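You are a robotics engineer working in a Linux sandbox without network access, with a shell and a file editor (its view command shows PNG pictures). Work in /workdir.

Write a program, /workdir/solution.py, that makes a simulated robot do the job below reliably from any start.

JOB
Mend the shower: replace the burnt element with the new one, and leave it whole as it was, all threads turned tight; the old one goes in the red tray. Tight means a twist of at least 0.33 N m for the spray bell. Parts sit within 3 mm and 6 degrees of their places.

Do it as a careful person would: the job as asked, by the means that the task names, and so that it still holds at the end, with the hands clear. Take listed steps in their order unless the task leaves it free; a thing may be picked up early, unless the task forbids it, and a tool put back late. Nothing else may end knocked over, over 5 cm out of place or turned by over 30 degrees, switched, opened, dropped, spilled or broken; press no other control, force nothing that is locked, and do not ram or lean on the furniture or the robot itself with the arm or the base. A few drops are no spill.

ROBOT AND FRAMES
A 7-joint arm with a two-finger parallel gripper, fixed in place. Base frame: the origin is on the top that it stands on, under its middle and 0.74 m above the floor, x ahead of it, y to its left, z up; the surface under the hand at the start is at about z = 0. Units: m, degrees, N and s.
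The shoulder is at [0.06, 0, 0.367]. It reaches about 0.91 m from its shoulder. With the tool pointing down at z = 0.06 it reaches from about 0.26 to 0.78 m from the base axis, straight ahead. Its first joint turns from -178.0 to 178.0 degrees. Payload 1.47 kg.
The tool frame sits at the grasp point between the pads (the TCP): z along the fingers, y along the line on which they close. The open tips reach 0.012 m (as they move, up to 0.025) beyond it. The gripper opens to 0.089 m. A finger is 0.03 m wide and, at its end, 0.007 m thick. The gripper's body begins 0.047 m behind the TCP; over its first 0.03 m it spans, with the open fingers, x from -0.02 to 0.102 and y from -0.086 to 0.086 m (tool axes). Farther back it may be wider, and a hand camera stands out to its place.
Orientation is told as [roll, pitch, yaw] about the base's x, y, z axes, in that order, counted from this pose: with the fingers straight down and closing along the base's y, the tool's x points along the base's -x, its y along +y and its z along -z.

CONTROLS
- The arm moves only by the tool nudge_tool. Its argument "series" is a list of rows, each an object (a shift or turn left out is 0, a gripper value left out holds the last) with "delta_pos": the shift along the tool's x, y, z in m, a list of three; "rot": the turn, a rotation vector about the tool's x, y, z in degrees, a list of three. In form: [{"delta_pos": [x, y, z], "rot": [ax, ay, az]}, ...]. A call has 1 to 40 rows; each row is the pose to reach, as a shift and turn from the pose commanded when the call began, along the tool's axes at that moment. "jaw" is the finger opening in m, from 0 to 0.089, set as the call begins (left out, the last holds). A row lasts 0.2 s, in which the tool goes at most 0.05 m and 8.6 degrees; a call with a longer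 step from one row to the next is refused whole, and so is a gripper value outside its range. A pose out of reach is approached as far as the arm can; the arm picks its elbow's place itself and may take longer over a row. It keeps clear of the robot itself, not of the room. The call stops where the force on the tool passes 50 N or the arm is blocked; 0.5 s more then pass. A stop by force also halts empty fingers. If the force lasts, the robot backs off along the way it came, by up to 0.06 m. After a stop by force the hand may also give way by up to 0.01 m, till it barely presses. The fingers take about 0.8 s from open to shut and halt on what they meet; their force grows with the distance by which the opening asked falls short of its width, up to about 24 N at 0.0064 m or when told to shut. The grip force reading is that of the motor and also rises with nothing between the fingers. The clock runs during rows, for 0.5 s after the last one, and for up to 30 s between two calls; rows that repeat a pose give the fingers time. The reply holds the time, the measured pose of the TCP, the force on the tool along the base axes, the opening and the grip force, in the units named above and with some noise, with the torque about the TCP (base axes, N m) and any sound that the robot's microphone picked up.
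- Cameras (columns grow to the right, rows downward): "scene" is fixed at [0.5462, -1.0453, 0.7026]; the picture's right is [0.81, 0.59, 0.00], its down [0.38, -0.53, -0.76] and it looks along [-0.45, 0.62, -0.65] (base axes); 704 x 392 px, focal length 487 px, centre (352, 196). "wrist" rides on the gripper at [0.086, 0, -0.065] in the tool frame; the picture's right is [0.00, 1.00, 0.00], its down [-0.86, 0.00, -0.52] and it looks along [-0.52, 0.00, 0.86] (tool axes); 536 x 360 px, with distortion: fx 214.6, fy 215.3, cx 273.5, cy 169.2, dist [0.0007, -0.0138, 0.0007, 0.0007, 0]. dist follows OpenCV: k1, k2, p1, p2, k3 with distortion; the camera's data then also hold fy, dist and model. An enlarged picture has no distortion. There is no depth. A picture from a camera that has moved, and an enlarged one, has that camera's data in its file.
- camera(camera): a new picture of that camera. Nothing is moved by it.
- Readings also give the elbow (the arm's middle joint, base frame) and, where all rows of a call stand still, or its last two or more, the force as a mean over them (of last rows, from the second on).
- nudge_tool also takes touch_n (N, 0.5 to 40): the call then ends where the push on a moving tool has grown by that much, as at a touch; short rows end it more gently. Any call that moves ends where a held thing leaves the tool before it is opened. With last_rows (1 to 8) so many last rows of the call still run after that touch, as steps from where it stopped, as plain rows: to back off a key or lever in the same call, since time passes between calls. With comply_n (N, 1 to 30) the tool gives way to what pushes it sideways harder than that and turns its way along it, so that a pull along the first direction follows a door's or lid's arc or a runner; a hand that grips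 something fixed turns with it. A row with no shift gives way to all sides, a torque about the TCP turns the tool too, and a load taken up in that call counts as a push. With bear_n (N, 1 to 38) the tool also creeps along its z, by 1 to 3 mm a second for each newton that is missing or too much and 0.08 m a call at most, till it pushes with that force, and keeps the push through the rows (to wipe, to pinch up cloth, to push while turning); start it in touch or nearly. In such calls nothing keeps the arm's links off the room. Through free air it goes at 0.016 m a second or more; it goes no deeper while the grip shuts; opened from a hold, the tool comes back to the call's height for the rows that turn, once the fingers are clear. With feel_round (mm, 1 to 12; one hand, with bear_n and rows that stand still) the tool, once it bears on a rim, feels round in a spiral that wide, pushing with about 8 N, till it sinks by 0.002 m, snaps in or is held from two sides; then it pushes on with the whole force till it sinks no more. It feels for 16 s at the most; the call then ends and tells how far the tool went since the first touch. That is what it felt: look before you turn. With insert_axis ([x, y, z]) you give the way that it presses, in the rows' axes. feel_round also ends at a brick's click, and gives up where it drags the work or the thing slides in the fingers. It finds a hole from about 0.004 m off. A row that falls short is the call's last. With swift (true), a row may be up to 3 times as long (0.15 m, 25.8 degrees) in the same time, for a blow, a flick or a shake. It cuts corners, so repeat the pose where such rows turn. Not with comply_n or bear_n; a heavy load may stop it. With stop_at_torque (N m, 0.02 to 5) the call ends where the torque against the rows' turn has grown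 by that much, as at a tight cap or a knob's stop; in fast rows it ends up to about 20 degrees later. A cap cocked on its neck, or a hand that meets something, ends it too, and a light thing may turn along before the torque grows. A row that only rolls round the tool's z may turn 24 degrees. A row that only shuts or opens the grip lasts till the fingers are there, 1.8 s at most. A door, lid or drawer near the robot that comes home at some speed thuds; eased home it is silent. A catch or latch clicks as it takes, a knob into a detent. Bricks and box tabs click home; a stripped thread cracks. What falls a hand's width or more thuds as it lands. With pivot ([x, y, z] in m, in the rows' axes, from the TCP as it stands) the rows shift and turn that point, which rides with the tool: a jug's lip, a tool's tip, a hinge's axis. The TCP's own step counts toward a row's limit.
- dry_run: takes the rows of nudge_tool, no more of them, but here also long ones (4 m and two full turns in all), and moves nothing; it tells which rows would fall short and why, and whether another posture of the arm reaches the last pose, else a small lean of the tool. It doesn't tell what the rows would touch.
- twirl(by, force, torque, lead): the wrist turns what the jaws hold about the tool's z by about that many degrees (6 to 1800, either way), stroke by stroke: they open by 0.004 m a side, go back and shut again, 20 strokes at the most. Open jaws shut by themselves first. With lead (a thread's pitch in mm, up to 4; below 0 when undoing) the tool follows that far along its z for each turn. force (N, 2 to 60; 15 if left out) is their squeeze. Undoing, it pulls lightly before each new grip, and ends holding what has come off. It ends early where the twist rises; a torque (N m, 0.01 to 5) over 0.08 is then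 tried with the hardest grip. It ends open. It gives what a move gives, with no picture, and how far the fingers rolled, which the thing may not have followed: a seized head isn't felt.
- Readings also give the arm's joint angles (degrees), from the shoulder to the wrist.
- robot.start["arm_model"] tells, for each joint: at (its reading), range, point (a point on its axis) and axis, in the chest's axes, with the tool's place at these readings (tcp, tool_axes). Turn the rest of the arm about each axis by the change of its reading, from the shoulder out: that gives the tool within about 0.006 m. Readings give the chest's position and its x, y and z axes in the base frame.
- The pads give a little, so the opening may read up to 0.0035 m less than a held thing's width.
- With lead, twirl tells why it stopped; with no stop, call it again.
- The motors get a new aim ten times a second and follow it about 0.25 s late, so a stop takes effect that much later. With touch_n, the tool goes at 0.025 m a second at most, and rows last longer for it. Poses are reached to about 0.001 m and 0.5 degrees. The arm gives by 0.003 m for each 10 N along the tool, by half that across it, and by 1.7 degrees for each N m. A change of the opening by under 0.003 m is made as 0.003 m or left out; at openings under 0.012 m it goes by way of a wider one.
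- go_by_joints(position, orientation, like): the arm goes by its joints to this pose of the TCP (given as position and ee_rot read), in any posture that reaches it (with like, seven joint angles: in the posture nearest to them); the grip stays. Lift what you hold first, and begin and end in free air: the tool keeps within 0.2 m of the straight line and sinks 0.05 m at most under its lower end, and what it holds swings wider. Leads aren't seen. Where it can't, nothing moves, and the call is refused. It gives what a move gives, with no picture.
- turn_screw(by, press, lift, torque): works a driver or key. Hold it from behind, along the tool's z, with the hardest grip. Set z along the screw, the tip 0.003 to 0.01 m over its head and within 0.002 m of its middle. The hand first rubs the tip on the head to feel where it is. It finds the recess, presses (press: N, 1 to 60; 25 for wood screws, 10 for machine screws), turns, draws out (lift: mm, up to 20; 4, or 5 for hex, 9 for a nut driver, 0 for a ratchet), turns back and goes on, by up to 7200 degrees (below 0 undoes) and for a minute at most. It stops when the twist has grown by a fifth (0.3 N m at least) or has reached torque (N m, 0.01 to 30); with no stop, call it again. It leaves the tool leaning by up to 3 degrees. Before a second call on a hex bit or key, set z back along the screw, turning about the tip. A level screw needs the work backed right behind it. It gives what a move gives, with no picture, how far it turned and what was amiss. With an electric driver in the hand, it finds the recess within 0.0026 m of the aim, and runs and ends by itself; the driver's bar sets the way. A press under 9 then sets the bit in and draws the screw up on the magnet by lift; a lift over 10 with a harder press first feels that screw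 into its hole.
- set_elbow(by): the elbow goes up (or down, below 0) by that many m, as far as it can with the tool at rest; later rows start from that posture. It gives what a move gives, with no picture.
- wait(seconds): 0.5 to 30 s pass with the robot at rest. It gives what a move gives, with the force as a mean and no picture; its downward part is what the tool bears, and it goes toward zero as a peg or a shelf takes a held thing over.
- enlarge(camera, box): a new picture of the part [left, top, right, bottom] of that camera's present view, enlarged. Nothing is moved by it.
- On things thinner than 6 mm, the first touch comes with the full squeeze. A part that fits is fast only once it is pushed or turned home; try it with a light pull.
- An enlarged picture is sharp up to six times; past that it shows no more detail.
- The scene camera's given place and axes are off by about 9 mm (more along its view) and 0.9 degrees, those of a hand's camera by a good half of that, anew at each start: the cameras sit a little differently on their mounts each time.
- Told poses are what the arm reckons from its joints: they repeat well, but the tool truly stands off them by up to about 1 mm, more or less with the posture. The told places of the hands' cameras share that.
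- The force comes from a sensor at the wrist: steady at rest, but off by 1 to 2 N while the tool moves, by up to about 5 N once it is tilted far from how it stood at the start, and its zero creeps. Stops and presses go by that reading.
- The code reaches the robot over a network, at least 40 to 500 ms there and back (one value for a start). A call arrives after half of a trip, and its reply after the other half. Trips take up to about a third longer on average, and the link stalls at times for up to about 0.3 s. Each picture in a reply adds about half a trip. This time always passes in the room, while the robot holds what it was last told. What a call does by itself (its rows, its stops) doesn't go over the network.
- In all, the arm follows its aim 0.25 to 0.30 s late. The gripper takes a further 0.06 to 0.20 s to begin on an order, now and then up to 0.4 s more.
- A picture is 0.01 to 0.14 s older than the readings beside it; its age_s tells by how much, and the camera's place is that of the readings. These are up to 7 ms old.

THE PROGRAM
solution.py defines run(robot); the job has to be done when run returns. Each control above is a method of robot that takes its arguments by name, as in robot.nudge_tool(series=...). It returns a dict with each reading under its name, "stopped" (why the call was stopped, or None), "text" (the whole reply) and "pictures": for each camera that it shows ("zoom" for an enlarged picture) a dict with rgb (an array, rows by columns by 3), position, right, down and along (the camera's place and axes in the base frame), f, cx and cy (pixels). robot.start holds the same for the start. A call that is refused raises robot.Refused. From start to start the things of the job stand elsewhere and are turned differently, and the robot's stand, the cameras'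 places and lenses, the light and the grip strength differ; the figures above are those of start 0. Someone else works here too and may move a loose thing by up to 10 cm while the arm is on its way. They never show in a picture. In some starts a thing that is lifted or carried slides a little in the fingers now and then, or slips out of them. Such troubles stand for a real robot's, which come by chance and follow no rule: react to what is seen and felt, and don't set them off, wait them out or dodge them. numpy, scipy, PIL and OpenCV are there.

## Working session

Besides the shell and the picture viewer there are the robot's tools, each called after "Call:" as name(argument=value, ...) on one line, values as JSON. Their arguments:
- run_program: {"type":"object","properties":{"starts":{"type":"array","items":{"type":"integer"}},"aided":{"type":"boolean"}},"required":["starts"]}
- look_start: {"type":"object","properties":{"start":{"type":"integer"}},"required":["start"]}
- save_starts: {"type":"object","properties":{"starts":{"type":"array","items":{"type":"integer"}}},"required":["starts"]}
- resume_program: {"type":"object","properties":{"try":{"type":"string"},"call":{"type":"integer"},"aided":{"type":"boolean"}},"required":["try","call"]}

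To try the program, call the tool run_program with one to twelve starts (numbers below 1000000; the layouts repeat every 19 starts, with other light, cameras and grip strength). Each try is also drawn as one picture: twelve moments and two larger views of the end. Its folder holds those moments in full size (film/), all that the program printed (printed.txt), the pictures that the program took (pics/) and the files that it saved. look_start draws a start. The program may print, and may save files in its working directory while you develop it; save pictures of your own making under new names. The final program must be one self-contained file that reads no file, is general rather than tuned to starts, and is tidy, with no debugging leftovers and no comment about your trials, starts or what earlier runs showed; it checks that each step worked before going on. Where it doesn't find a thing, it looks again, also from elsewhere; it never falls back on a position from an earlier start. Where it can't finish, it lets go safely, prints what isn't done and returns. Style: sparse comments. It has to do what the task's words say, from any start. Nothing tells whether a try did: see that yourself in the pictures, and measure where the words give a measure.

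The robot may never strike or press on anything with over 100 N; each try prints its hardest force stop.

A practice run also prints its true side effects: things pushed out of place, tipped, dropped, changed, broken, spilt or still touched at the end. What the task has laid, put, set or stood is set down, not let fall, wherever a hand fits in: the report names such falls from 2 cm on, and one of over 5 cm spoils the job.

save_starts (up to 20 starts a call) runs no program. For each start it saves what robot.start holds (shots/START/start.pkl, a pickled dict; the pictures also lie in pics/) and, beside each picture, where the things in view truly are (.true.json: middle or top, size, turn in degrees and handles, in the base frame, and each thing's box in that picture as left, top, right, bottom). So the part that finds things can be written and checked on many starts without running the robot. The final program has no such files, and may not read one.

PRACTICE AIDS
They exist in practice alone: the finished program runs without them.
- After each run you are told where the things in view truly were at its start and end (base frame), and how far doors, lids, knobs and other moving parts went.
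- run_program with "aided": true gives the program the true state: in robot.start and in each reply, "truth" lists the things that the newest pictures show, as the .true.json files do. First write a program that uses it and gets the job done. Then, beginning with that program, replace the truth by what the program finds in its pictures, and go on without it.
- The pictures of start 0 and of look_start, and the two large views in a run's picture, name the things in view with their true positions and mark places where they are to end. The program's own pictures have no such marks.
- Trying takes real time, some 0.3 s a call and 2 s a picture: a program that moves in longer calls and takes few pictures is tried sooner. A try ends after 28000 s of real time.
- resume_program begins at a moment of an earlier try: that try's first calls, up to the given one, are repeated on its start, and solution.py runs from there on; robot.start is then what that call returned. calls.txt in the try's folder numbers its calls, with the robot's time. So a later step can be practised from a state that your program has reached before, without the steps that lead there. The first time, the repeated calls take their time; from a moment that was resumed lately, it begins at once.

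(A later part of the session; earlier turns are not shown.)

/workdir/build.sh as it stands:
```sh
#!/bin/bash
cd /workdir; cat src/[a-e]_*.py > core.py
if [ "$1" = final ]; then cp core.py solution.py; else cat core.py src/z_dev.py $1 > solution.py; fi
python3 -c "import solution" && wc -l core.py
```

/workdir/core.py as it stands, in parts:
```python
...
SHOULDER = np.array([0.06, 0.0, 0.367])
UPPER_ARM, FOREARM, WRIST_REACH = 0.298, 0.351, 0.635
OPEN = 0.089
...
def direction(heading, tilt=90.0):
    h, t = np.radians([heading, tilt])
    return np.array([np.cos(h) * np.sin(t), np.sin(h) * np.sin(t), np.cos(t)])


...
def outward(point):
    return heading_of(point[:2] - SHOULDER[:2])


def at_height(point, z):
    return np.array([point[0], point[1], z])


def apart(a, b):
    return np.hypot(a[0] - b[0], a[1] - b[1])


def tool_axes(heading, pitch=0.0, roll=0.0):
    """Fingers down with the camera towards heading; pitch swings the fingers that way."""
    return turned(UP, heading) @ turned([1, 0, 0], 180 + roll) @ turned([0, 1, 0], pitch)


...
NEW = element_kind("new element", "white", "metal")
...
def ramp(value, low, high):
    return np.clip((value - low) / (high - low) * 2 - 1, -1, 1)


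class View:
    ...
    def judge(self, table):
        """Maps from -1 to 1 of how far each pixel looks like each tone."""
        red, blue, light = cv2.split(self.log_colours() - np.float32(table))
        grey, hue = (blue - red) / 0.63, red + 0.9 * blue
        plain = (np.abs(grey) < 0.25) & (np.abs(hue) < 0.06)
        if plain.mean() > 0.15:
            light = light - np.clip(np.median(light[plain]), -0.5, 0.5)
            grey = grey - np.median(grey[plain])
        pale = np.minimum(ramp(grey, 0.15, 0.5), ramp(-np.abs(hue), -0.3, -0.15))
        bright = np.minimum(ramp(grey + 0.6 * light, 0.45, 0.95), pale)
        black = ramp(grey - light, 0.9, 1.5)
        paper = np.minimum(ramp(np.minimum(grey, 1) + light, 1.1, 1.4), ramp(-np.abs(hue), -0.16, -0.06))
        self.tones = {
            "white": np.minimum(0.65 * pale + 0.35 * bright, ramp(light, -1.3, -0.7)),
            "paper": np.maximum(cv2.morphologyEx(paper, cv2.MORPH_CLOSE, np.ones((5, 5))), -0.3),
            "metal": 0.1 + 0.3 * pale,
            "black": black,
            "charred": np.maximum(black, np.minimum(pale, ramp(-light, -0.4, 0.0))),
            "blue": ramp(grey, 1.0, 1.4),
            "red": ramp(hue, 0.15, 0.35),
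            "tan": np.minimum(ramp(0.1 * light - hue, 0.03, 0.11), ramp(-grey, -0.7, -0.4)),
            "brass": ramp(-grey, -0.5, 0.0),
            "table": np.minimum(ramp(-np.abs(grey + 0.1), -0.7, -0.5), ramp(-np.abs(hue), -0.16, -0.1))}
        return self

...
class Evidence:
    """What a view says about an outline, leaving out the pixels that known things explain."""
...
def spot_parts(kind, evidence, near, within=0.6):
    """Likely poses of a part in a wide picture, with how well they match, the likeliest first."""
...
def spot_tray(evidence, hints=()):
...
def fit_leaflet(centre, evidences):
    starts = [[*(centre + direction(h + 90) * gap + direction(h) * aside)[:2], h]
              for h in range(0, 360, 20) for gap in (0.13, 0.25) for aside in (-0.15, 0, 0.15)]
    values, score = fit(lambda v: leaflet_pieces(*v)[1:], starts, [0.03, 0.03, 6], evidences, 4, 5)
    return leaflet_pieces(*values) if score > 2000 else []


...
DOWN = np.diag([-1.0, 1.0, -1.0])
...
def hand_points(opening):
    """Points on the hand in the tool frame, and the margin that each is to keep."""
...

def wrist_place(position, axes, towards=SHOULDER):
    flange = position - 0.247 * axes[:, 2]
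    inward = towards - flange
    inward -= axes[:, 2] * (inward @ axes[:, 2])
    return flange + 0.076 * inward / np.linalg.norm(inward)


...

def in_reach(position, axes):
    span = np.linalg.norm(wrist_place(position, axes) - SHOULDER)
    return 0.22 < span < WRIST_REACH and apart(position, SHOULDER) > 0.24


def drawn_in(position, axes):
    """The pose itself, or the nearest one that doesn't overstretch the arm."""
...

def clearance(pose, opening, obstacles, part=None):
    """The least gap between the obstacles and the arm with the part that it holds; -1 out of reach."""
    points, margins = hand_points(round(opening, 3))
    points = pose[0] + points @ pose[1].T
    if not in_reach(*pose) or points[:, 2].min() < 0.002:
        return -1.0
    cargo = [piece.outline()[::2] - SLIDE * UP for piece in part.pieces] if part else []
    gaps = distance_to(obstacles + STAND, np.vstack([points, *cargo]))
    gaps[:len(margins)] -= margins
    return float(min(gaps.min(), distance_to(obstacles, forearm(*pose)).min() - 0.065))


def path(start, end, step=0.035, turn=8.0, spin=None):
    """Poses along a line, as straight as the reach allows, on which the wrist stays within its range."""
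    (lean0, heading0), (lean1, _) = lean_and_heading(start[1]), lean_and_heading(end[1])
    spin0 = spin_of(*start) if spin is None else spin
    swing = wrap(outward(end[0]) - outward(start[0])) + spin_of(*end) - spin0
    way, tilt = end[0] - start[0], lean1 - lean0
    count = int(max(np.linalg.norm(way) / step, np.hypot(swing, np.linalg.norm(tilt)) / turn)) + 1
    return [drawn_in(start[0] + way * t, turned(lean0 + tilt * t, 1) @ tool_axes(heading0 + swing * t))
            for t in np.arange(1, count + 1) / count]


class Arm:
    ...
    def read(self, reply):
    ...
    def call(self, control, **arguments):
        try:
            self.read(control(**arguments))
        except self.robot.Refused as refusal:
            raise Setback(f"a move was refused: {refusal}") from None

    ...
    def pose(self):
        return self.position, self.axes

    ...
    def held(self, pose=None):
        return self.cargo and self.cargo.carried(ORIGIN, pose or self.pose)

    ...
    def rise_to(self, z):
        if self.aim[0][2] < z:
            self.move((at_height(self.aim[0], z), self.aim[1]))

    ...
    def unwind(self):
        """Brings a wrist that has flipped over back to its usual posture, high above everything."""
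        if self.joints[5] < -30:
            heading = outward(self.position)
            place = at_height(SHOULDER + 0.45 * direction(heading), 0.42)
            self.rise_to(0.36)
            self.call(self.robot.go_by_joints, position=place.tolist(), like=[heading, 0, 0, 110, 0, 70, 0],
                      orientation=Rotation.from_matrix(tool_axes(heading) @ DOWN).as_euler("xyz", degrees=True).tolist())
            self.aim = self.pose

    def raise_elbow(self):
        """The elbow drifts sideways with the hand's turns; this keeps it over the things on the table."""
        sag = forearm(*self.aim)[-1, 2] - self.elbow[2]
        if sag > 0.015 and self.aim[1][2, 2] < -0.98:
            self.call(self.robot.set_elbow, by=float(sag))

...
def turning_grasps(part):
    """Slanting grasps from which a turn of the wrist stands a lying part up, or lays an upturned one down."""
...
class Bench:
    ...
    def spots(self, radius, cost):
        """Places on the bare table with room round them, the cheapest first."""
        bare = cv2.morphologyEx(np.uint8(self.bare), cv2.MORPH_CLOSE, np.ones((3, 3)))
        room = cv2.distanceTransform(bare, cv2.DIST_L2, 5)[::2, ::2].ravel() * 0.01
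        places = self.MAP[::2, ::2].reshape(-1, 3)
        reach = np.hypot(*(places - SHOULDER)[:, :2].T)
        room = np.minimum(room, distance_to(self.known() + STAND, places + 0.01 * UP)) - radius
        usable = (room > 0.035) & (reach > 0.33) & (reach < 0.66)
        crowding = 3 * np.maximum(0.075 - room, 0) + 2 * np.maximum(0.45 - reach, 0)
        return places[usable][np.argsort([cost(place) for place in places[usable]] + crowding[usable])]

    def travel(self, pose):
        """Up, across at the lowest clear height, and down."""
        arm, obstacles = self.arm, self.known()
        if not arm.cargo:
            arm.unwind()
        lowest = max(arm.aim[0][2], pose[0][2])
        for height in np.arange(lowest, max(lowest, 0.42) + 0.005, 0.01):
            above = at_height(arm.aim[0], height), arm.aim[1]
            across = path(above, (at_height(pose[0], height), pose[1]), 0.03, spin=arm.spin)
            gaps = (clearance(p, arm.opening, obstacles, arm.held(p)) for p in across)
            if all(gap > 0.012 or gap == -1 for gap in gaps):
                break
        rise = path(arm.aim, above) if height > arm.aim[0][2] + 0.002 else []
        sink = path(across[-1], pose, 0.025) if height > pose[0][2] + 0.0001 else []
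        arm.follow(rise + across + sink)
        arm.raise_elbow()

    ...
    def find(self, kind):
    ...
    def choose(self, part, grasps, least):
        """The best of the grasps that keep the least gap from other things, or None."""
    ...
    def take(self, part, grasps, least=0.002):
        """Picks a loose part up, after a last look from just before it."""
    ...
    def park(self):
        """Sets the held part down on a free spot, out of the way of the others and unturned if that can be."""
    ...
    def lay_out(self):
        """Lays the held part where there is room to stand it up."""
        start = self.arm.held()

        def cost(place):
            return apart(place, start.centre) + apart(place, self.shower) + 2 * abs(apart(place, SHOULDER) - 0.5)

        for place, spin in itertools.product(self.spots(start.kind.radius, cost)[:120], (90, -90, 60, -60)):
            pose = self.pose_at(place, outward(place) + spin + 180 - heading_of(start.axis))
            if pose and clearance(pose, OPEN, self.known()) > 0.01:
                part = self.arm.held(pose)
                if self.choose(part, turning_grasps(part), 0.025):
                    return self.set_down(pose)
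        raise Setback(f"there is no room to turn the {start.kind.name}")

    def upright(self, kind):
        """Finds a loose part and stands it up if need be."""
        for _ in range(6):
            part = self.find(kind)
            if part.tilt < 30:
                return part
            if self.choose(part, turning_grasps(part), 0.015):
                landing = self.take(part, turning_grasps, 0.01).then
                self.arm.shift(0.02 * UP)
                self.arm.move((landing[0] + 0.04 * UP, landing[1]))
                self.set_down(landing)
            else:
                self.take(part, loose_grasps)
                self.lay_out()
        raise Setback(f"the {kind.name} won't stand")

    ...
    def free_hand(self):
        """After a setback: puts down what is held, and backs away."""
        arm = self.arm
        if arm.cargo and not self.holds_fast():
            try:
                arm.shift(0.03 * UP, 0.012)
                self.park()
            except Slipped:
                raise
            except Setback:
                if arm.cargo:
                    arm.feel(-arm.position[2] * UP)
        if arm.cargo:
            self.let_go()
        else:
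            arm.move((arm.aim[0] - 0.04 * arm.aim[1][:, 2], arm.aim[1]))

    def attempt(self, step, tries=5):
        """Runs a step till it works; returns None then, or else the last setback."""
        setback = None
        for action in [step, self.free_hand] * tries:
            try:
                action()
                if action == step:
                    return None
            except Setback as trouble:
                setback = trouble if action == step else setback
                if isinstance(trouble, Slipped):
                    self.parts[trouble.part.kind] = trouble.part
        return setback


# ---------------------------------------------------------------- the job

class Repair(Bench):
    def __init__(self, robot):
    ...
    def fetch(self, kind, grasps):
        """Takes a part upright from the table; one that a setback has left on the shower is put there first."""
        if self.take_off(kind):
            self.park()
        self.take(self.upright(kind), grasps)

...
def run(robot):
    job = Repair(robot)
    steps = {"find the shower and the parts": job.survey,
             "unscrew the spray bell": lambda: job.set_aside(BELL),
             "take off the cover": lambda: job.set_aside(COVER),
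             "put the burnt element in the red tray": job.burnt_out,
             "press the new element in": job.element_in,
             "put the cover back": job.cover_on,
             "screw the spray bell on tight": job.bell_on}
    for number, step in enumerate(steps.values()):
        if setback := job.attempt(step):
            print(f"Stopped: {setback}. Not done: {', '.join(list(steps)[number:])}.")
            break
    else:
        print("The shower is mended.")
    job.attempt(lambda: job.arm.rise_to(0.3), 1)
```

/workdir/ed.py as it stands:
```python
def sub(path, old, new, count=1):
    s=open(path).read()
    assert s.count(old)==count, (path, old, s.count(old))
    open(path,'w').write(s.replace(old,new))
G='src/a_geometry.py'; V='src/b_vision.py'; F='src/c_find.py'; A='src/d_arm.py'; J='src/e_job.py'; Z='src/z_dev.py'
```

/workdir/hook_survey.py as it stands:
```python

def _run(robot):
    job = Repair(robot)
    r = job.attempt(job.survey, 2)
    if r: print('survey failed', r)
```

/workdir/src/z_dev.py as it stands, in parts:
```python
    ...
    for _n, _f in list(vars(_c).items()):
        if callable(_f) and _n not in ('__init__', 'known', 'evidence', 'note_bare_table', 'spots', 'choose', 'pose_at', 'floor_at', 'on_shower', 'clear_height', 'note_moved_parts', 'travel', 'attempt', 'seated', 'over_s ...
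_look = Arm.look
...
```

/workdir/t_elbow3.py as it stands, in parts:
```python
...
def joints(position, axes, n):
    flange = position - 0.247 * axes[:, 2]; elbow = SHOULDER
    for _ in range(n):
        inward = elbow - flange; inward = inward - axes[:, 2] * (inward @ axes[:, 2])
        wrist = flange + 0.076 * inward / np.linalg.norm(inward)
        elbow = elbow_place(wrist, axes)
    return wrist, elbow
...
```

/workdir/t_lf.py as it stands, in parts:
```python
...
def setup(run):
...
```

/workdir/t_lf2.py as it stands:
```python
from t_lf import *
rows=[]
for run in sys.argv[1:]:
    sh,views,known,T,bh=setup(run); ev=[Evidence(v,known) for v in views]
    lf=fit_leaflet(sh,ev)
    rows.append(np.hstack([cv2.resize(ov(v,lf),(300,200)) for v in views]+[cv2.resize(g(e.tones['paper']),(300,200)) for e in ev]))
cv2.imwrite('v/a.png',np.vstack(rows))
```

View /workdir/v/a.png

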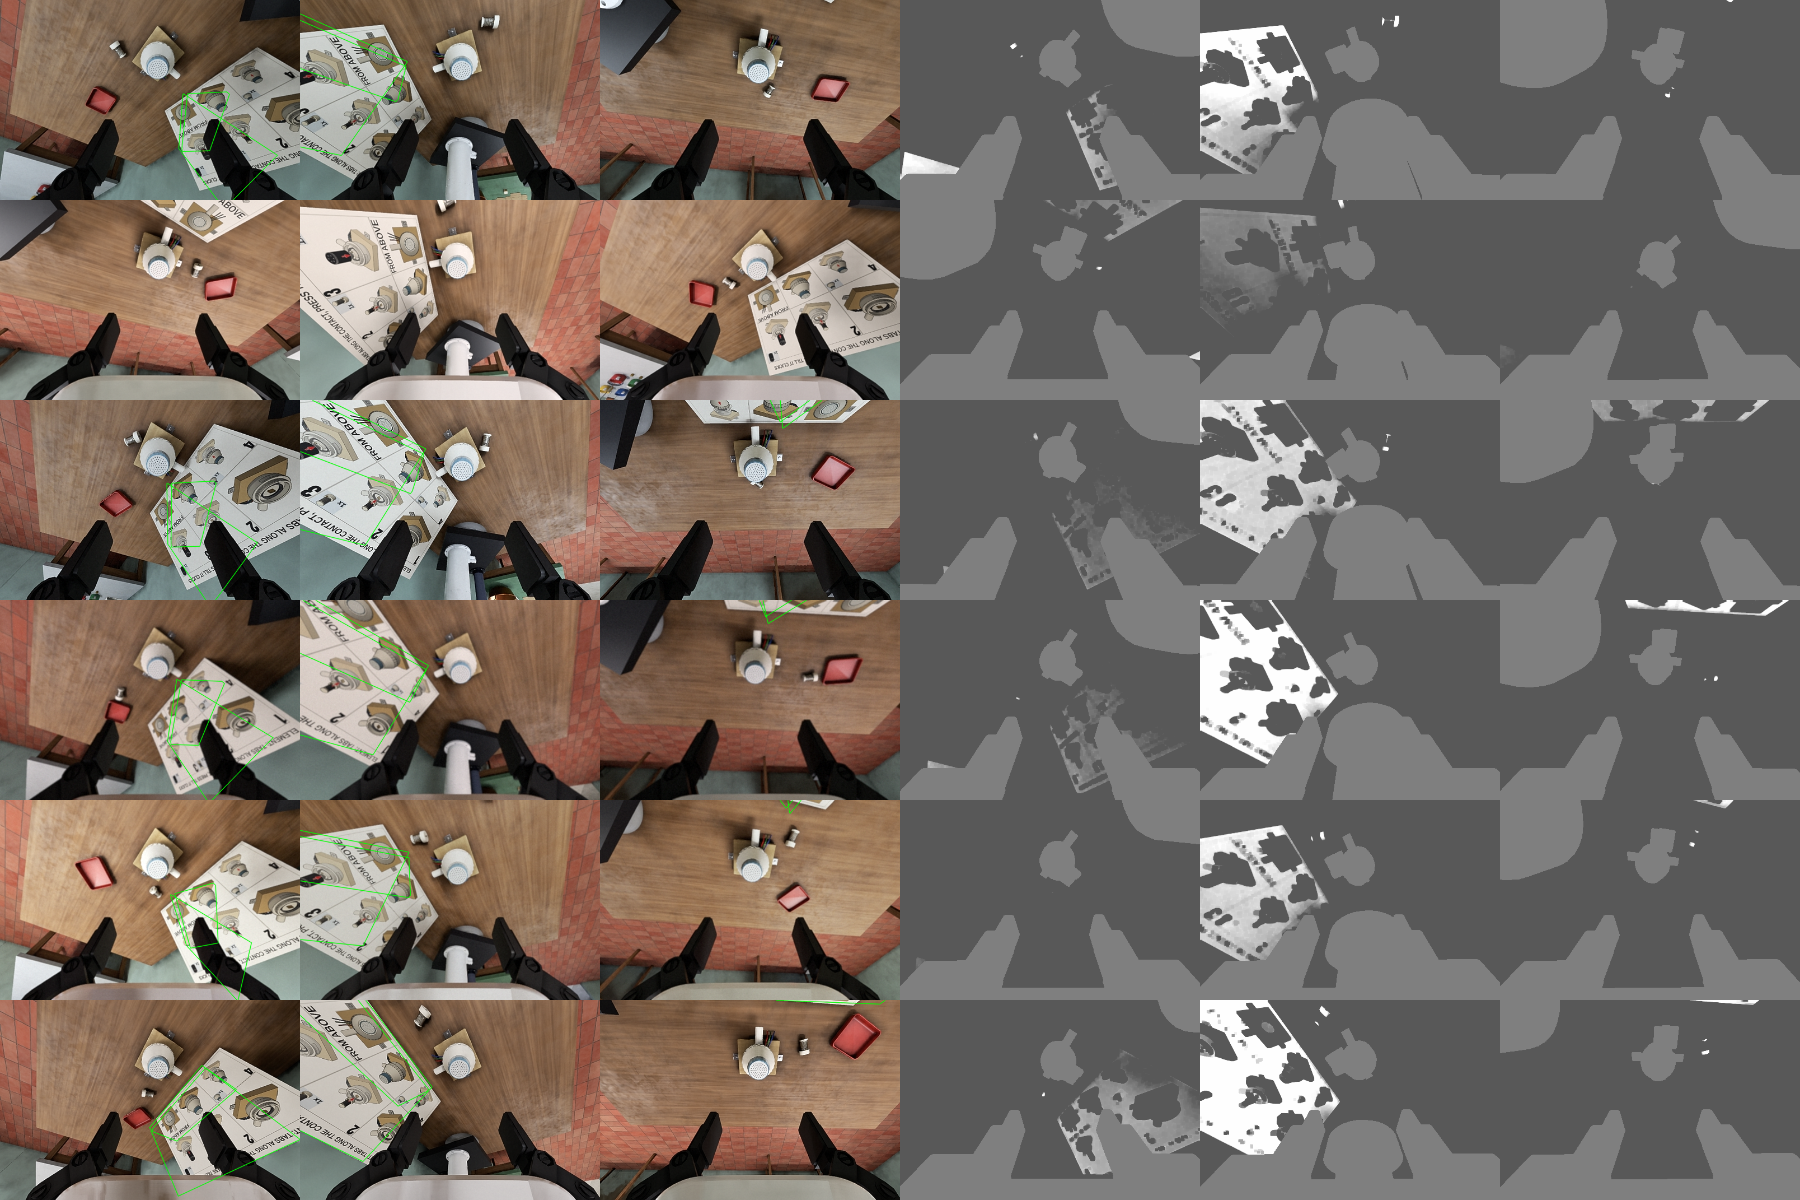

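```bash
cd /workdir && python3 - <<'EOF'
from ed import *
sub(V,"""        paper = np.minimum(ramp(np.minimum(grey, 1) + light, 1.1, 1.4), ramp(-np.abs(hue), -0.16, -0.06))
""","""        paper = np.min([ramp(grey, 0.25, 0.45), ramp(-np.abs(hue), -0.13, -0.08), ramp(light, -0.4, -0.1)], 0)
""")
EOF
./build.sh hook_survey.py; python3 t_lf.py '015*' '019*' '020*' '021*'; python3 t_lf2.py 019_start21 020_start41 020_start50 020_start51 021_start62 021_start54
```

```text
1493 core.py
015_start1 dh -0 along 3 across -20 score 61135 area 66945 dblock -4.5
015_start10 dh -2 along -1 across -21 score 77386 area 87134 dblock 7.5
015_start12 dh -1 along -0 across -23 score 90814 area 109141 dblock 1.0
015_start13 dh 1 along -4 across -20 score 74916 area 83863 dblock -0.5
015_start14 dh 0 along -2 across -22 score 59397 area 66523 dblock -16.0
015_start15 dh 2 along -3 across -19 score 71437 area 81099 dblock -11.0
015_start16 dh 0 along -1 across -23 score 72807 area 81933 dblock 1.5
015_start17 dh 0 along 3 across -22 score 73012 area 83717 dblock -4.0
015_start18 dh -0 along -1 across -20 score 60092 area 69218 dblock -7.0
015_start2 dh 1 along -2 across -20 score 59489 area 69353 dblock 7.0
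015_start3 dh -0 along -0 across -20 score 80879 area 96250 dblock 8.0
015_start5 dh 0 along 1 across -24 score 70554 area 76987 dblock 4.0
019_start10 dh -1 along -1 across -20 score 77626 area 87326 dblock 8.0
019_start12 dh -1 along 0 across -23 score 89484 area 107543 dblock 1.0
019_start21 dh 1 along -1 across -24 score 64537 area 77972 dblock 7.0
019_start22 dh -0 along 2 across -21 score 84591 area 101236 dblock 7.5
019_start24 dh 1 along -2 across -23 score 65748 area 78999 dblock 4.0
019_start32 dh 0 along 3 across -20 score 67679 area 78837 dblock -1.5
020_start40 dh 1 along 1 across -22 score 63616 area 76489 dblock 7.5
020_start41 dh -1 along 1 across -21 score 83743 area 99061 dblock 7.0
020_start42 dh 0 along -0 across -24 score 74934 area 85208 dblock 16.5
020_start43 dh -0 along -0 across -22 score 61760 area 70867 dblock 4.0
020_start44 dh -1 along -0 across -23 score 75677 area 85015 dblock -10.0
020_start45 dh 0 along 1 across -21 score 90054 area 100590 dblock 16.0
020_start46 dh -1 along 2 across -23 score 66508 area 77167 dblock -16.5
020_start47 dh -1 along -2 across -21 score 79697 area 89605 dblock -3.0
020_start48 dh 0 along -1 across -22 score 74577 area 87131 dblock 9.0
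020_start49 dh -0 along -1 across -20 score 77536 area 87855 dblock -5.5
020_start50 dh -1 along -1 across -23 score 94458 area 114041 dblock 1.5
020_start51 dh 0 along -1 across -22 score 75649 area 88745 dblock -1.0
021_start52 dh -1 along 0 across -21 score 59982 area 68344 dblock -16.5
021_start53 dh 0 along -2 across -22 score 72378 area 82300 dblock -11.5
021_start54 dh 1 along 2 across -21 score 69900 area 82238 dblock 2.0
021_start55 dh 0 along 2 across -22 score 76797 area 87406 dblock -4.0
021_start56 dh -1 along 4 across -25 score 62104 area 72566 dblock -8.0
021_start57 dh -1 along 2 across -23 score 73806 area 82891 dblock -7.0
021_start58 dh -0 along 5 across -21 score 57808 area 66414 dblock -5.0
021_start59 dh 1 along -2 across -21 score 60586 area 70869 dblock 7.0
021_start60 dh -0 along -1 across -22 score 77516 area 93281 dblock 8.0
021_start61 dh 0 along -0 across -23 score 78716 area 86666 dblock 15.5
021_start62 dh -0 along 2 across -22 score 67865 area 78748 dblock 3.5
021_start63 dh -0 along -2 across -23 score 72645 area 81949 dblock -10.0
```

View /workdir/v/a.png

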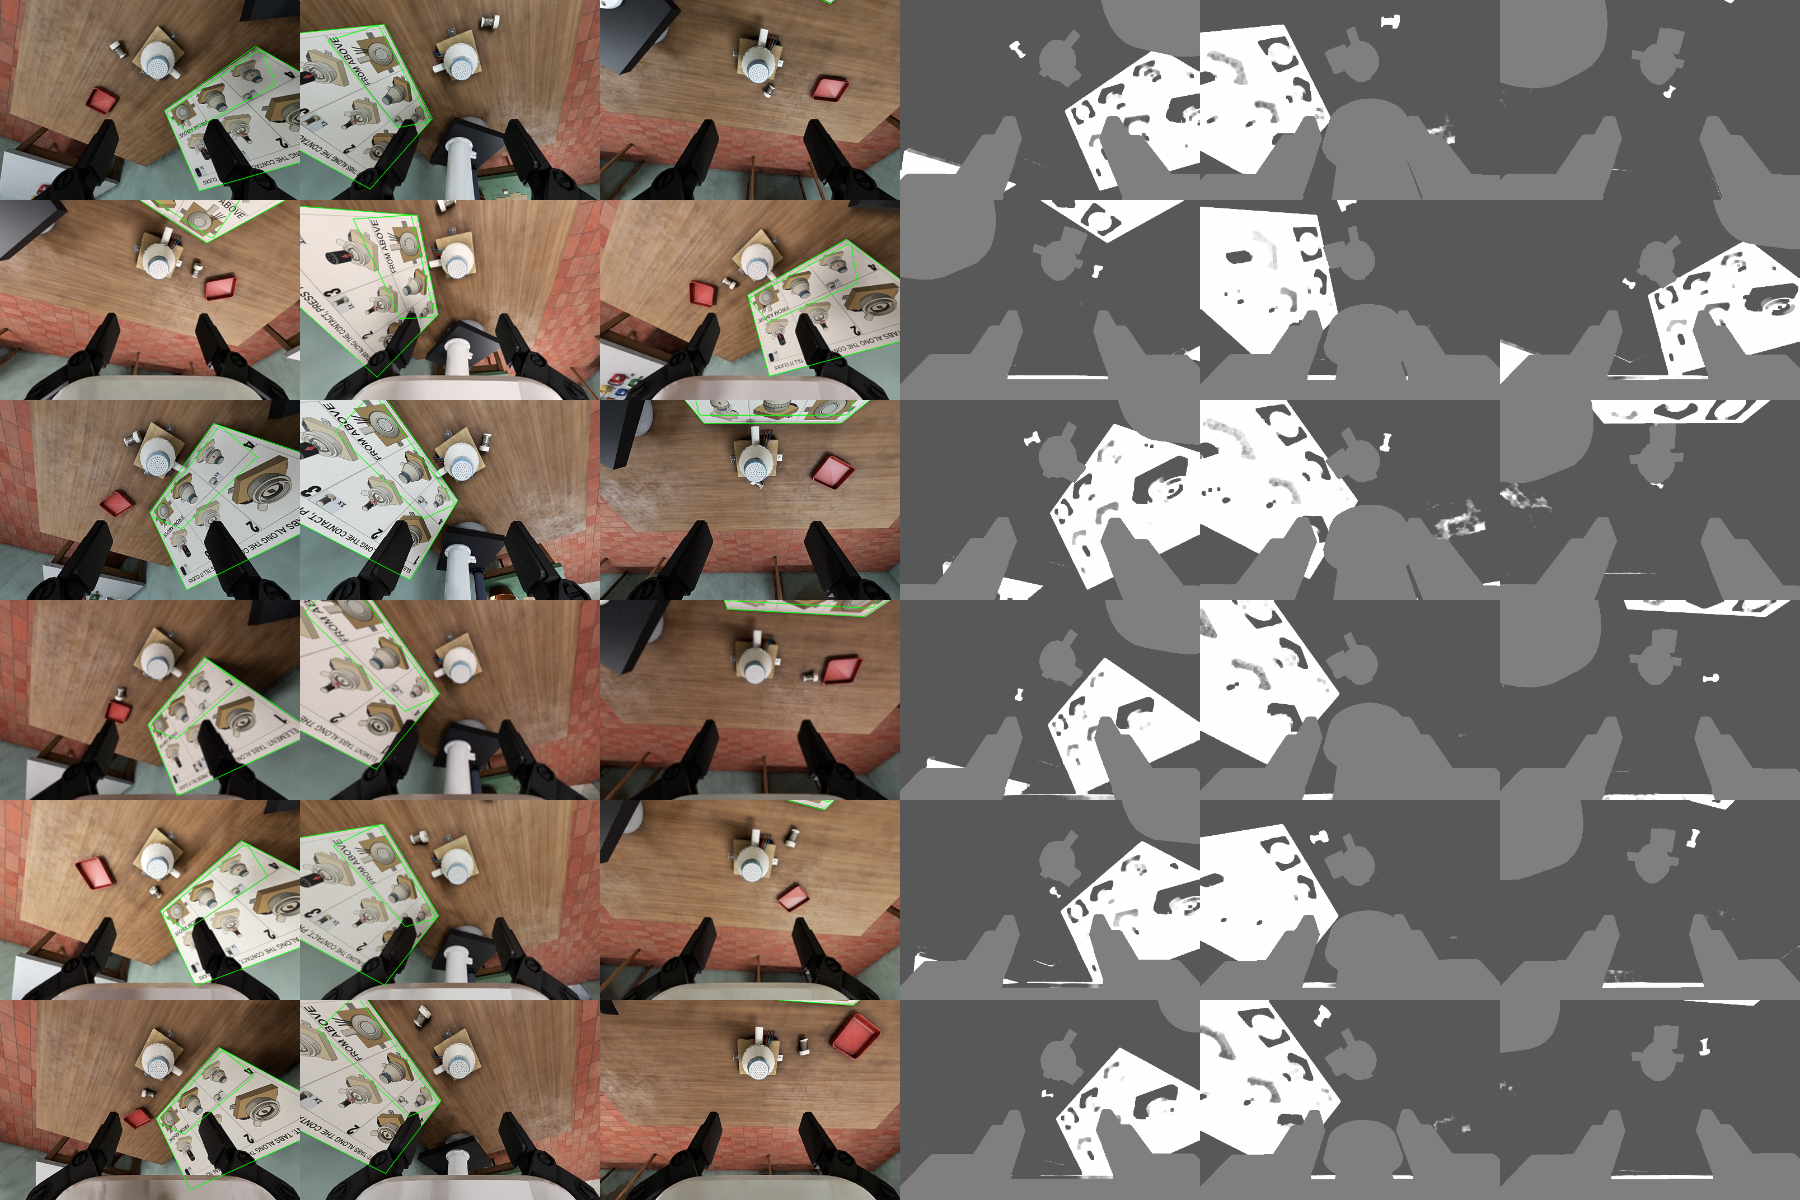

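```bash
cd /workdir && cat > t_sv.py <<'EOF'
from t_lf import *
def two(run):
    sh,views,known,T,bh=setup(run); known=known+fit_leaflet(sh,[Evidence(v,known) for v in views])
    ev=[Evidence(v,known) for v in views]
    tray,m=max((spot_tray(e) for e in ev),key=lambda f:f[1])
    found=[f for e in ev for f in spot_parts(NEW,e,sh)[:1]]
    s=run+' sh %s'%np.round((sh-T['spray bell']['centre'])[:2]*1000,1)+' tray %s m%.2f'%(np.round((tray.centre-T['red tray']['centre'])[:2]*1000),m)
    s+=' new '+' '.join('%.0f(%.2f,t%.0f)'%(apart(p.centre,T['new element']['centre'])*1000,m,p.tilt) for p,m in found)+' T t%d'%T['new element']['tilt']
    return s
from multiprocessing import Pool
runs=[d[5:] for d in sorted(sum([glob.glob('runs/'+a) for a in sys.argv[1:]],[]))]
for r in Pool(2).map(two,runs): print(r)
EOF
python3 t_sv.py '020*' '021*'
```

```text
020_start40 sh [ 1.4 -0.9] tray [ 4. -0.] m0.84 new 2(0.78,t96) 1(0.85,t96) 5(0.70,t96) T t95
020_start41 sh [-0.5 -0.2] tray [-4.  2.] m0.93 new 6(0.66,t96) 2(0.75,t96) T t95
020_start42 sh [ 0.  -0.5] tray [2. 2.] m0.83 new 3(0.76,t96) 1(0.77,t96) 1(0.73,t96) T t95
020_start43 sh [0.8 0.3] tray [-2.  2.] m0.88 new 1(0.77,t96) 0(0.82,t96) 1(0.78,t96) T t95
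020_start44 sh [-0.3 -0.2] tray [-1.  1.] m0.81 new 1(0.72,t96) 2(0.85,t96) 1(0.68,t96) T t95
020_start45 sh [-0.3  0.1] tray [-0.  1.] m0.90 new 1(0.84,t96) 2(0.82,t96) 1(0.81,t96) T t95
020_start46 sh [-0.1  0.1] tray [-5. -2.] m0.89 new 4(0.67,t96) 6(0.65,t96) T t95
020_start47 sh [-0.4 -0.1] tray [1. 3.] m0.80 new 8(0.65,t96) 2(0.74,t96) 1(0.73,t96) T t95
020_start48 sh [ 0.1 -0.7] tray [ 2. -3.] m0.83 new 2(0.67,t96) 2(0.77,t96) 16(0.35,t180) T t95
020_start49 sh [ 0.5 -0.4] tray [1. 1.] m0.76 new 6(0.67,t96) 0(0.85,t96) 1(0.77,t96) T t95
020_start50 sh [-0.6 -0.2] tray [-1.  2.] m0.84 new 1(0.70,t96) 2(0.80,t96) T t95
020_start51 sh [-0.7 -0.4] tray [ 0. -0.] m0.84 new 3(0.65,t96) 4(0.62,t96) T t95
021_start52 sh [-0.9  0.6] tray [-2.  2.] m0.85 new 1(0.74,t96) 2(0.80,t96) 2(0.71,t96) T t95
021_start53 sh [ 0.4 -1. ] tray [-2.  1.] m0.74 new 2(0.52,t96) 2(0.74,t96) 7(0.61,t96) T t95
021_start54 sh [0.2 0.9] tray [-1.  2.] m0.90 new 1(0.75,t96) 1(0.83,t96) 2(0.84,t96) T t95
021_start55 sh [ 0.2 -0.1] tray [1. 3.] m0.81 new 1(0.74,t96) 1(0.84,t96) 1(0.78,t96) T t95
021_start56 sh [ 0.4 -0.9] tray [ 0. -2.] m0.75 new 3(0.79,t96) 6(0.69,t96) T t95
021_start57 sh [1.2 0.1] tray [ 0. -0.] m0.75 new 3(0.71,t96) 1(0.84,t96) 4(0.73,t96) T t95
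021_start58 sh [ 0.2 -0.6] tray [ 2. -2.] m0.71 new 3(0.75,t96) 4(0.73,t96) T t95
021_start59 sh [-0.1  0. ] tray [2. 3.] m0.84 new 1(0.73,t96) 0(0.78,t96) 2(0.63,t96) T t95
021_start60 sh [ 0.  -0.3] tray [0. 3.] m0.93 new 1(0.79,t96) 5(0.69,t96) T t95
021_start61 sh [ 0.  -0.2] tray [2. 4.] m0.73 new 2(0.83,t96) 1(0.68,t96) 2(0.79,t96) T t95
021_start62 sh [0.3 0.2] tray [-2.  2.] m0.76 new 2(0.67,t96) 0(0.79,t96) 3(0.75,t96) T t95
021_start63 sh [0. 0.] tray [1. 3.] m0.76 new 2(0.67,t96) 1(0.81,t96) 2(0.72,t96) T t95
```

```bash
cd /workdir && mkdir -p old/src_021 && cp src/*.py old/src_021/ && python3 - <<'EOF'
from ed import *
sub(F,"if score > 2000 else []","if score > 10000 else []")
sub(A,'''def wrist_place(position, axes, towards=SHOULDER):
    flange = position - 0.247 * axes[:, 2]
''','''def wrist_place(position, axes, towards=SHOULDER):
    flange = position - HAND_LENGTH * axes[:, 2]
''')
sub(G,"UPPER_ARM, FOREARM, WRIST_REACH = 0.298, 0.351, 0.635","UPPER_ARM, FOREARM, HAND_LENGTH, WRIST_REACH = 0.298, 0.351, 0.247, 0.635")
sub(A,'''def in_reach(position, axes):
    span = np.linalg.norm(wrist_place(position, axes) - SHOULDER)
    return 0.22 < span < WRIST_REACH and apart(position, SHOULDER) > 0.24
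''','''def in_reach(position, axes):
    """Whether the arm takes the pose without being overstretched or cramped."""
    span = np.linalg.norm(wrist_place(position, axes) - SHOULDER)
    room = apart(position - HAND_LENGTH * axes[:, 2], SHOULDER) - 0.16 * np.hypot(*axes[:2, 2])
    return 0.22 < span < WRIST_REACH and min(room, apart(position, SHOULDER)) > 0.24
''')
sub(A,'''def clearance(pose, opening, obstacles, part=None):
    """The least gap between the obstacles and the arm with the part that it holds; -1 out of reach."""
    points, margins = hand_points(round(opening, 3))
    points = pose[0] + points @ pose[1].T
    if not in_reach(*pose) or points[:, 2].min() < 0.002:
        return -1.0
''','''def least_gap(pose, opening, obstacles, part=None):
    """The gap between the obstacles and the arm with the part that it holds; -1 if the hand is on the table."""
    points, margins = hand_points(round(opening, 3))
    points = pose[0] + points @ pose[1].T
    if points[:, 2].min() < 0.002:
        return -1.0
''')
sub(A,'''def path(start, end''','''def clearance(pose, opening, obstacles):
    return least_gap(pose, opening, obstacles) if in_reach(*pose) else -1.0


def path(start, end''')
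sub(J,'''            gaps = (clearance(p, arm.opening, obstacles, arm.held(p)) for p in across)
            if all(gap > 0.012 or gap == -1 for gap in gaps):
''','''            if all(least_gap(p, arm.opening, obstacles, arm.held(p)) > 0.012 for p in across):
''')
sub(A,'''        """Brings a wrist that has flipped over back to its usual posture, high above everything."""
        if self.joints[5] < -30:
            heading = outward(self.position)
            place = at_height(SHOULDER + 0.45 * direction(heading), 0.42)
            self.rise_to(0.36)
            self.call(self.robot.go_by_joints, position=place.tolist(), like=[heading, 0, 0, 110, 0, 70, 0],
                      orientation=Rotation.from_matrix(tool_axes(heading) @ DOWN).as_euler("xyz", degrees=True).tolist())
            self.aim = self.pose
''','''        """Brings an arm that has flipped over back to its usual posture, high above everything."""
        if self.joints[5] > -30 and abs(self.joints[2]) < 100:
            return
        with contextlib.suppress(Setback):
            self.rise_to(0.36)
        if self.position[2] > 0.25:
            heading = outward(self.position)
            place = at_height(SHOULDER + 0.45 * direction(heading), 0.42)
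            angles = Rotation.from_matrix(tool_axes(heading) @ DOWN).as_euler("xyz", degrees=True)
            self.call(self.robot.go_by_joints, position=place.tolist(), orientation=angles.tolist(),
                      like=[heading, 0, 0, 110, 0, 70, 0])
            self.aim = self.pose
''')
sub(A,'''        if sag > 0.015 and self.aim[1][2, 2] < -0.98:
''','''        if sag > (0.015 if self.aim[1][2, 2] < -0.98 else 0.08):
''')
sub(J,'''        """After a setback: puts down what is held, and backs away."""
        arm = self.arm
''','''        """After a setback: puts down what is held, and backs away."""
        arm = self.arm
        arm.raise_elbow()
''')
sub(J,"(90, -90, 60, -60)):","(90, -90, 105, -105, 60, -60)):")
sub(J,"2 * np.maximum(0.45 - reach, 0)","2 * np.maximum(np.abs(reach - 0.51) - 0.06, 0)")
sub(J,'''    def upright(self, kind):
        """Finds a loose part and stands it up if need be."""
        for _ in range(6):
            part = self.find(kind)
            if part.tilt < 30:
                return part
            if self.choose(part, turning_grasps(part), 0.015):
''','''    def upright(self, kind, grasps):
        """Finds a loose part and, if need be, brings it to stand where one of the grasps is possible."""
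        for _ in range(6):
            part = self.find(kind)
            if part.tilt < 30:
                with contextlib.suppress(Unseen):
                    if self.choose(part, grasps(part), 0.003):
                        return part
                self.take(part, loose_grasps)
                self.park()
            elif self.choose(part, turning_grasps(part), 0.015):
''')
sub(J,"self.take(self.upright(kind), grasps)","self.take(self.upright(kind, grasps), grasps)")
EOF
grep -n "clearance(" src/*.py; ./build.sh
```

```text
src/d_arm.py:71:def clearance(pose, opening, obstacles):
src/e_job.py:164:            if clearance(pose, OPEN, self.known()) > 0.015:
src/e_job.py:219:            gap = min(clearance(grasp.pose, grasp.width, obstacles),
src/e_job.py:220:                      *(clearance(pose, grasp.opening, obstacles) for pose in poses))
src/e_job.py:222:            if gap > least and cost < best[0] and clearance(grasp.pose, grasp.width + 0.005, part.pieces) > 0.001:
src/e_job.py:289:            if pose and clearance(pose, OPEN, self.known()) > 0.015:
src/e_job.py:302:            if pose and clearance(pose, OPEN, self.known()) > 0.01:
src/e_job.py:549:            if pose and clearance(pose, 0.045, self.known(self.tray)) > 0.01:
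1507 core.py
```

```bash
cd /workdir && python3 - <<'EOF'
from ed import *
s=open(J).read()
a=s.index('    def attempt(self, step'); b=s.index('\n\n# ---------------------------------------------------------------- the job')
s=s[:a]+'''    def setback_in(self, action):
        """Runs an action; returns what went wrong, or None."""
        try:
            action()
        except Setback as setback:
            if isinstance(setback, Slipped):
                self.parts[setback.part.kind] = setback.part
            return setback
        return None

    def attempt(self, step):
        """Runs a step till it works; returns None then, or else the last setback."""
        for _ in range(6):
            if (setback := self.setback_in(step)) is None:
                break
            if self.setback_in(self.free_hand) and self.arm.cargo:
                self.setback_in(self.let_go)
        return setback
'''+s[b:]
open(J,'w').write(s)
sub(J,"    job.attempt(lambda: job.arm.rise_to(0.3), 1)","    job.setback_in(lambda: job.arm.rise_to(0.3))")
sub(Z,"'travel', 'attempt',","'travel', 'attempt', 'setback_in',")
sub('hook_survey.py',"job.survey, 2","job.survey")
EOF
./build.sh
```

```text
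1512 core.py
```

Call:
run_program(starts=[10,12,21,24,64,65,66,68,70,71,72,73], aided=true)

```text
start 10: the program ran to its end; ended at 561 s after 288 calls; force stops 0; side effects: none; picture: runs/022_start10/film.png
truly, at the start (base frame, m): new element middle [0.526, 0.347, 0.015], turned 17.0 degrees; spray bell middle [0.573, 0.276, 0.105], turned -135.0 degrees; scrap tray top [0.401, 0.106, 0.004], turned 164.0 degrees
truly, at the end (base frame, m): spray bell middle [0.573, 0.276, 0.106], turned 32.0 degrees; burnt element middle [0.403, 0.106, 0.028], turned -135.0 degrees; scrap tray top [0.401, 0.106, 0.004], turned 164.0 degrees; shower leaflet middle [0.704, 0.048, 0.133], turned -143.0 degrees; red tray middle [0.401, 0.106, 0.011], turned 164.0 degrees
[267s c133] SETBACK in take the new element slipped out of the fingers <new element [421.3 461.3  45.1] t96 h141>
[414s c224] SETBACK in carry_over the spray bell slipped out of the fingers <spray bell [382.7 333.1 181. ] t0 h0>
The shower is mended.

start 12: the program ran to its end; ended at 492 s after 271 calls; force stops 0; side effects: none; picture: runs/022_start12/film.png
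truly, at the start (base frame, m): new element middle [0.084, -0.481, 0.015], turned -85.0 degrees; spray bell middle [0.149, -0.417, 0.105], turned -45.0 degrees; scrap tray top [0.304, -0.66, 0.004], turned -71.0 degrees; shower leaflet middle [0.33, -0.315, 0.133], turned -46.0 degrees
truly, at the end (base frame, m): spray bell middle [0.149, -0.417, 0.106], turned -95.0 degrees; burnt element middle [0.304, -0.66, 0.028], turned -45.0 degrees; scrap tray top [0.304, -0.66, 0.004], turned -71.0 degrees; shower leaflet middle [0.33, -0.315, 0.133], turned -46.0 degrees; red tray middle [0.304, -0.66, 0.011], turned -71.0 degrees
[228s c125] SETBACK in take the new element slipped out of the fingers <new element [  -3.1 -560.4   44.8] t95 h-8>
[354s c207] SETBACK in carry_over the spray bell slipped out of the fingers <spray bell [ -26.4 -434.9  187.8] t0 h-68>
The shower is mended.

start 21: the program ran to its end; ended at 485 s after 250 calls; force stops 0; side effects: none; picture: runs/022_start21/film.png
truly, at the start (base frame, m): new element middle [0.186, -0.478, 0.015], turned 25.0 degrees; spray bell middle [0.219, -0.346, 0.105], turned -45.0 degrees; scrap tray top [0.392, -0.617, 0.004], turned -42.0 degrees; shower leaflet middle [0.423, -0.109, 0.133], turned -52.0 degrees
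truly, at the end (base frame, m): spray bell middle [0.219, -0.346, 0.106], turned 132.0 degrees; burnt element middle [0.392, -0.617, 0.028], turned -45.0 degrees; scrap tray top [0.392, -0.617, 0.004], turned -42.0 degrees; shower leaflet middle [0.423, -0.109, 0.133], turned -52.0 degrees; red tray middle [0.392, -0.617, 0.011], turned -42.0 degrees
The shower is mended.

start 24: the program ran to its end; ended at 561 s after 249 calls; force stops 0; side effects: none; picture: runs/022_start24/film.png
truly, at the start (base frame, m): new element middle [0.365, -0.444, 0.015], turned 33.0 degrees; spray bell middle [0.219, -0.417, 0.105], turned -45.0 degrees; scrap tray top [0.25, -0.668, 0.004], turned 6.0 degrees; shower leaflet middle [0.418, -0.216, 0.133], turned -49.0 degrees
truly, at the end (base frame, m): spray bell middle [0.219, -0.417, 0.106], turned -138.0 degrees; burnt element middle [0.249, -0.668, 0.028], turned -45.0 degrees; scrap tray top [0.25, -0.668, 0.004], turned 6.0 degrees; shower leaflet middle [0.418, -0.216, 0.133], turned -49.0 degrees; red tray middle [0.25, -0.668, 0.011], turned 6.0 degrees
The shower is mended.

start 64: the program ran to its end; ended at 473 s after 249 calls; force stops 0; side effects: none; picture: runs/022_start64/film.png
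truly, at the start (base frame, m): new element middle [0.419, -0.535, 0.015], turned 103.0 degrees; spray bell middle [0.29, -0.488, 0.105], turned -45.0 degrees; scrap tray top [0.594, -0.615, 0.004], turned -52.0 degrees
truly, at the end (base frame, m): spray bell middle [0.29, -0.488, 0.106], turned -134.0 degrees; burnt element middle [0.608, -0.63, 0.028], turned -35.0 degrees; scrap tray top [0.594, -0.615, 0.004], turned -52.0 degrees; shower leaflet middle [0.452, -0.289, 0.133], turned -61.0 degrees; red tray middle [0.594, -0.615, 0.011], turned -52.0 degrees
The shower is mended.

start 65: the program ran to its end; ended at 548 s after 248 calls; force stops 0; side effects: none; picture: runs/022_start65/film.png
truly, at the start (base frame, m): new element middle [0.731, -0.331, 0.015], turned -2.0 degrees; spray bell middle [0.45, -0.24, 0.105], turned 0.0 degrees; scrap tray top [0.723, -0.224, 0.004], turned -18.0 degrees
truly, at the end (base frame, m): spray bell middle [0.45, -0.24, 0.106], turned -95.0 degrees; burnt element middle [0.722, -0.223, 0.028], turned 0.0 degrees; scrap tray top [0.723, -0.224, 0.004], turned -18.0 degrees; shower leaflet middle [0.542, 0.033, 0.133], turned 16.0 degrees; red tray middle [0.723, -0.224, 0.011], turned -18.0 degrees
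The shower is mended.

start 66: the program ran to its end; ended at 492 s after 265 calls; force stops 0; side effects: none; picture: runs/022_start66/film.png
truly, at the start (base frame, m): new element middle [0.222, -0.548, 0.015], turned -123.0 degrees; spray bell middle [0.29, -0.417, 0.105], turned -45.0 degrees; scrap tray top [0.382, -0.621, 0.004], turned -85.0 degrees
truly, at the end (base frame, m): spray bell middle [0.29, -0.417, 0.106], turned -126.0 degrees; burnt element middle [0.383, -0.62, 0.028], turned -50.0 degrees; scrap tray top [0.382, -0.621, 0.004], turned -85.0 degrees; shower leaflet middle [0.474, -0.23, 0.133], turned -42.0 degrees; red tray middle [0.382, -0.621, 0.011], turned -85.0 degrees
[15s c13] SETBACK in calibrate the views of the bell don't agree 
The shower is mended.

start 68: the program ran to its end; ended at 520 s after 249 calls; force stops 0; side effects: none; picture: runs/022_start68/film.png
truly, at the start (base frame, m): new element middle [0.284, -0.458, 0.015], turned -135.0 degrees; spray bell middle [0.219, -0.346, 0.105], turned -45.0 degrees; scrap tray top [0.442, -0.494, 0.004], turned -36.0 degrees; shower leaflet middle [0.423, -0.195, 0.133], turned -39.0 degrees
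truly, at the end (base frame, m): spray bell middle [0.219, -0.346, 0.106], turned -132.0 degrees; burnt element middle [0.443, -0.494, 0.028], turned -45.0 degrees; scrap tray top [0.442, -0.494, 0.004], turned -36.0 degrees; shower leaflet middle [0.423, -0.195, 0.133], turned -39.0 degrees; red tray middle [0.442, -0.494, 0.011], turned -36.0 degrees
The shower is mended.

start 70: the program ran to its end; ended at 504 s after 275 calls; force stops 0; side effects: none; picture: runs/022_start70/film.png
truly, at the start (base frame, m): new element middle [0.302, -0.571, 0.015], turned 149.0 degrees; spray bell middle [0.184, -0.382, 0.105], turned -45.0 degrees; scrap tray top [0.403, -0.628, 0.004], turned -36.0 degrees; shower leaflet middle [0.439, -0.289, 0.133], turned -44.0 degrees
truly, at the end (base frame, m): spray bell middle [0.184, -0.382, 0.106], turned 155.0 degrees; burnt element middle [0.406, -0.63, 0.028], turned -39.0 degrees; scrap tray top [0.403, -0.628, 0.004], turned -36.0 degrees; shower leaflet middle [0.439, -0.289, 0.133], turned -44.0 degrees; red tray middle [0.403, -0.628, 0.011], turned -36.0 degrees
[232s c126] SETBACK in upright the new element slipped out of the fingers <new element [ -81.  -520.    64.8] t95 h134>
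[253s c139] SETBACK in set_down the new element slipped out of the fingers <new element [-119.9 -460.2   45.6] t96 h128>
The shower is mended.

start 71: the program ran to its end; ended at 481 s after 247 calls; force stops 0; side effects: none; picture: runs/022_start71/film.png
truly, at the start (base frame, m): new element middle [0.277, -0.517, 0.015], turned 26.0 degrees; spray bell middle [0.255, -0.382, 0.105], turned -45.0 degrees; scrap tray top [0.414, -0.547, 0.004], turned -54.0 degrees; red tray middle [0.414, -0.547, 0.011], turned -54.0 degrees
truly, at the end (base frame, m): spray bell middle [0.255, -0.382, 0.106], turned -133.0 degrees; burnt element middle [0.414, -0.548, 0.028], turned -45.0 degrees; scrap tray top [0.414, -0.548, 0.004], turned -54.0 degrees; red tray middle [0.414, -0.548, 0.011], turned -54.0 degrees; shower leaflet middle [0.552, -0.261, 0.133], turned -29.0 degrees
The shower is mended.

start 72: the program ran to its end; ended at 488 s after 248 calls; force stops 0; side effects: none; picture: runs/022_start72/film.png
truly, at the start (base frame, m): new element middle [0.307, -0.47, 0.015], turned -58.0 degrees; spray bell middle [0.219, -0.417, 0.105], turned -45.0 degrees; scrap tray top [0.372, -0.574, 0.004], turned 43.0 degrees
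truly, at the end (base frame, m): spray bell middle [0.219, -0.417, 0.106], turned -138.0 degrees; burnt element middle [0.373, -0.574, 0.028], turned -45.0 degrees; scrap tray top [0.372, -0.574, 0.004], turned 43.0 degrees; shower leaflet middle [0.47, -0.315, 0.133], turned -33.0 degrees; red tray middle [0.372, -0.574, 0.011], turned 43.0 degrees
The shower is mended.

start 73: the program ran to its end; ended at 483 s after 246 calls; force stops 0; side effects: none; picture: runs/022_start73/film.png
truly, at the start (base frame, m): new element middle [0.657, -0.197, 0.015], turned 107.0 degrees; spray bell middle [0.5, -0.24, 0.105], turned 0.0 degrees; scrap tray top [0.821, -0.168, 0.004], turned -24.0 degrees
truly, at the end (base frame, m): spray bell middle [0.5, -0.24, 0.106], turned -90.0 degrees; burnt element middle [0.832, -0.168, 0.028], turned 4.0 degrees; scrap tray top [0.821, -0.168, 0.004], turned -24.0 degrees; shower leaflet middle [0.571, 0.021, 0.133], turned -2.0 degrees; red tray middle [0.821, -0.168, 0.011], turned -24.0 degrees
The shower is mended.
```

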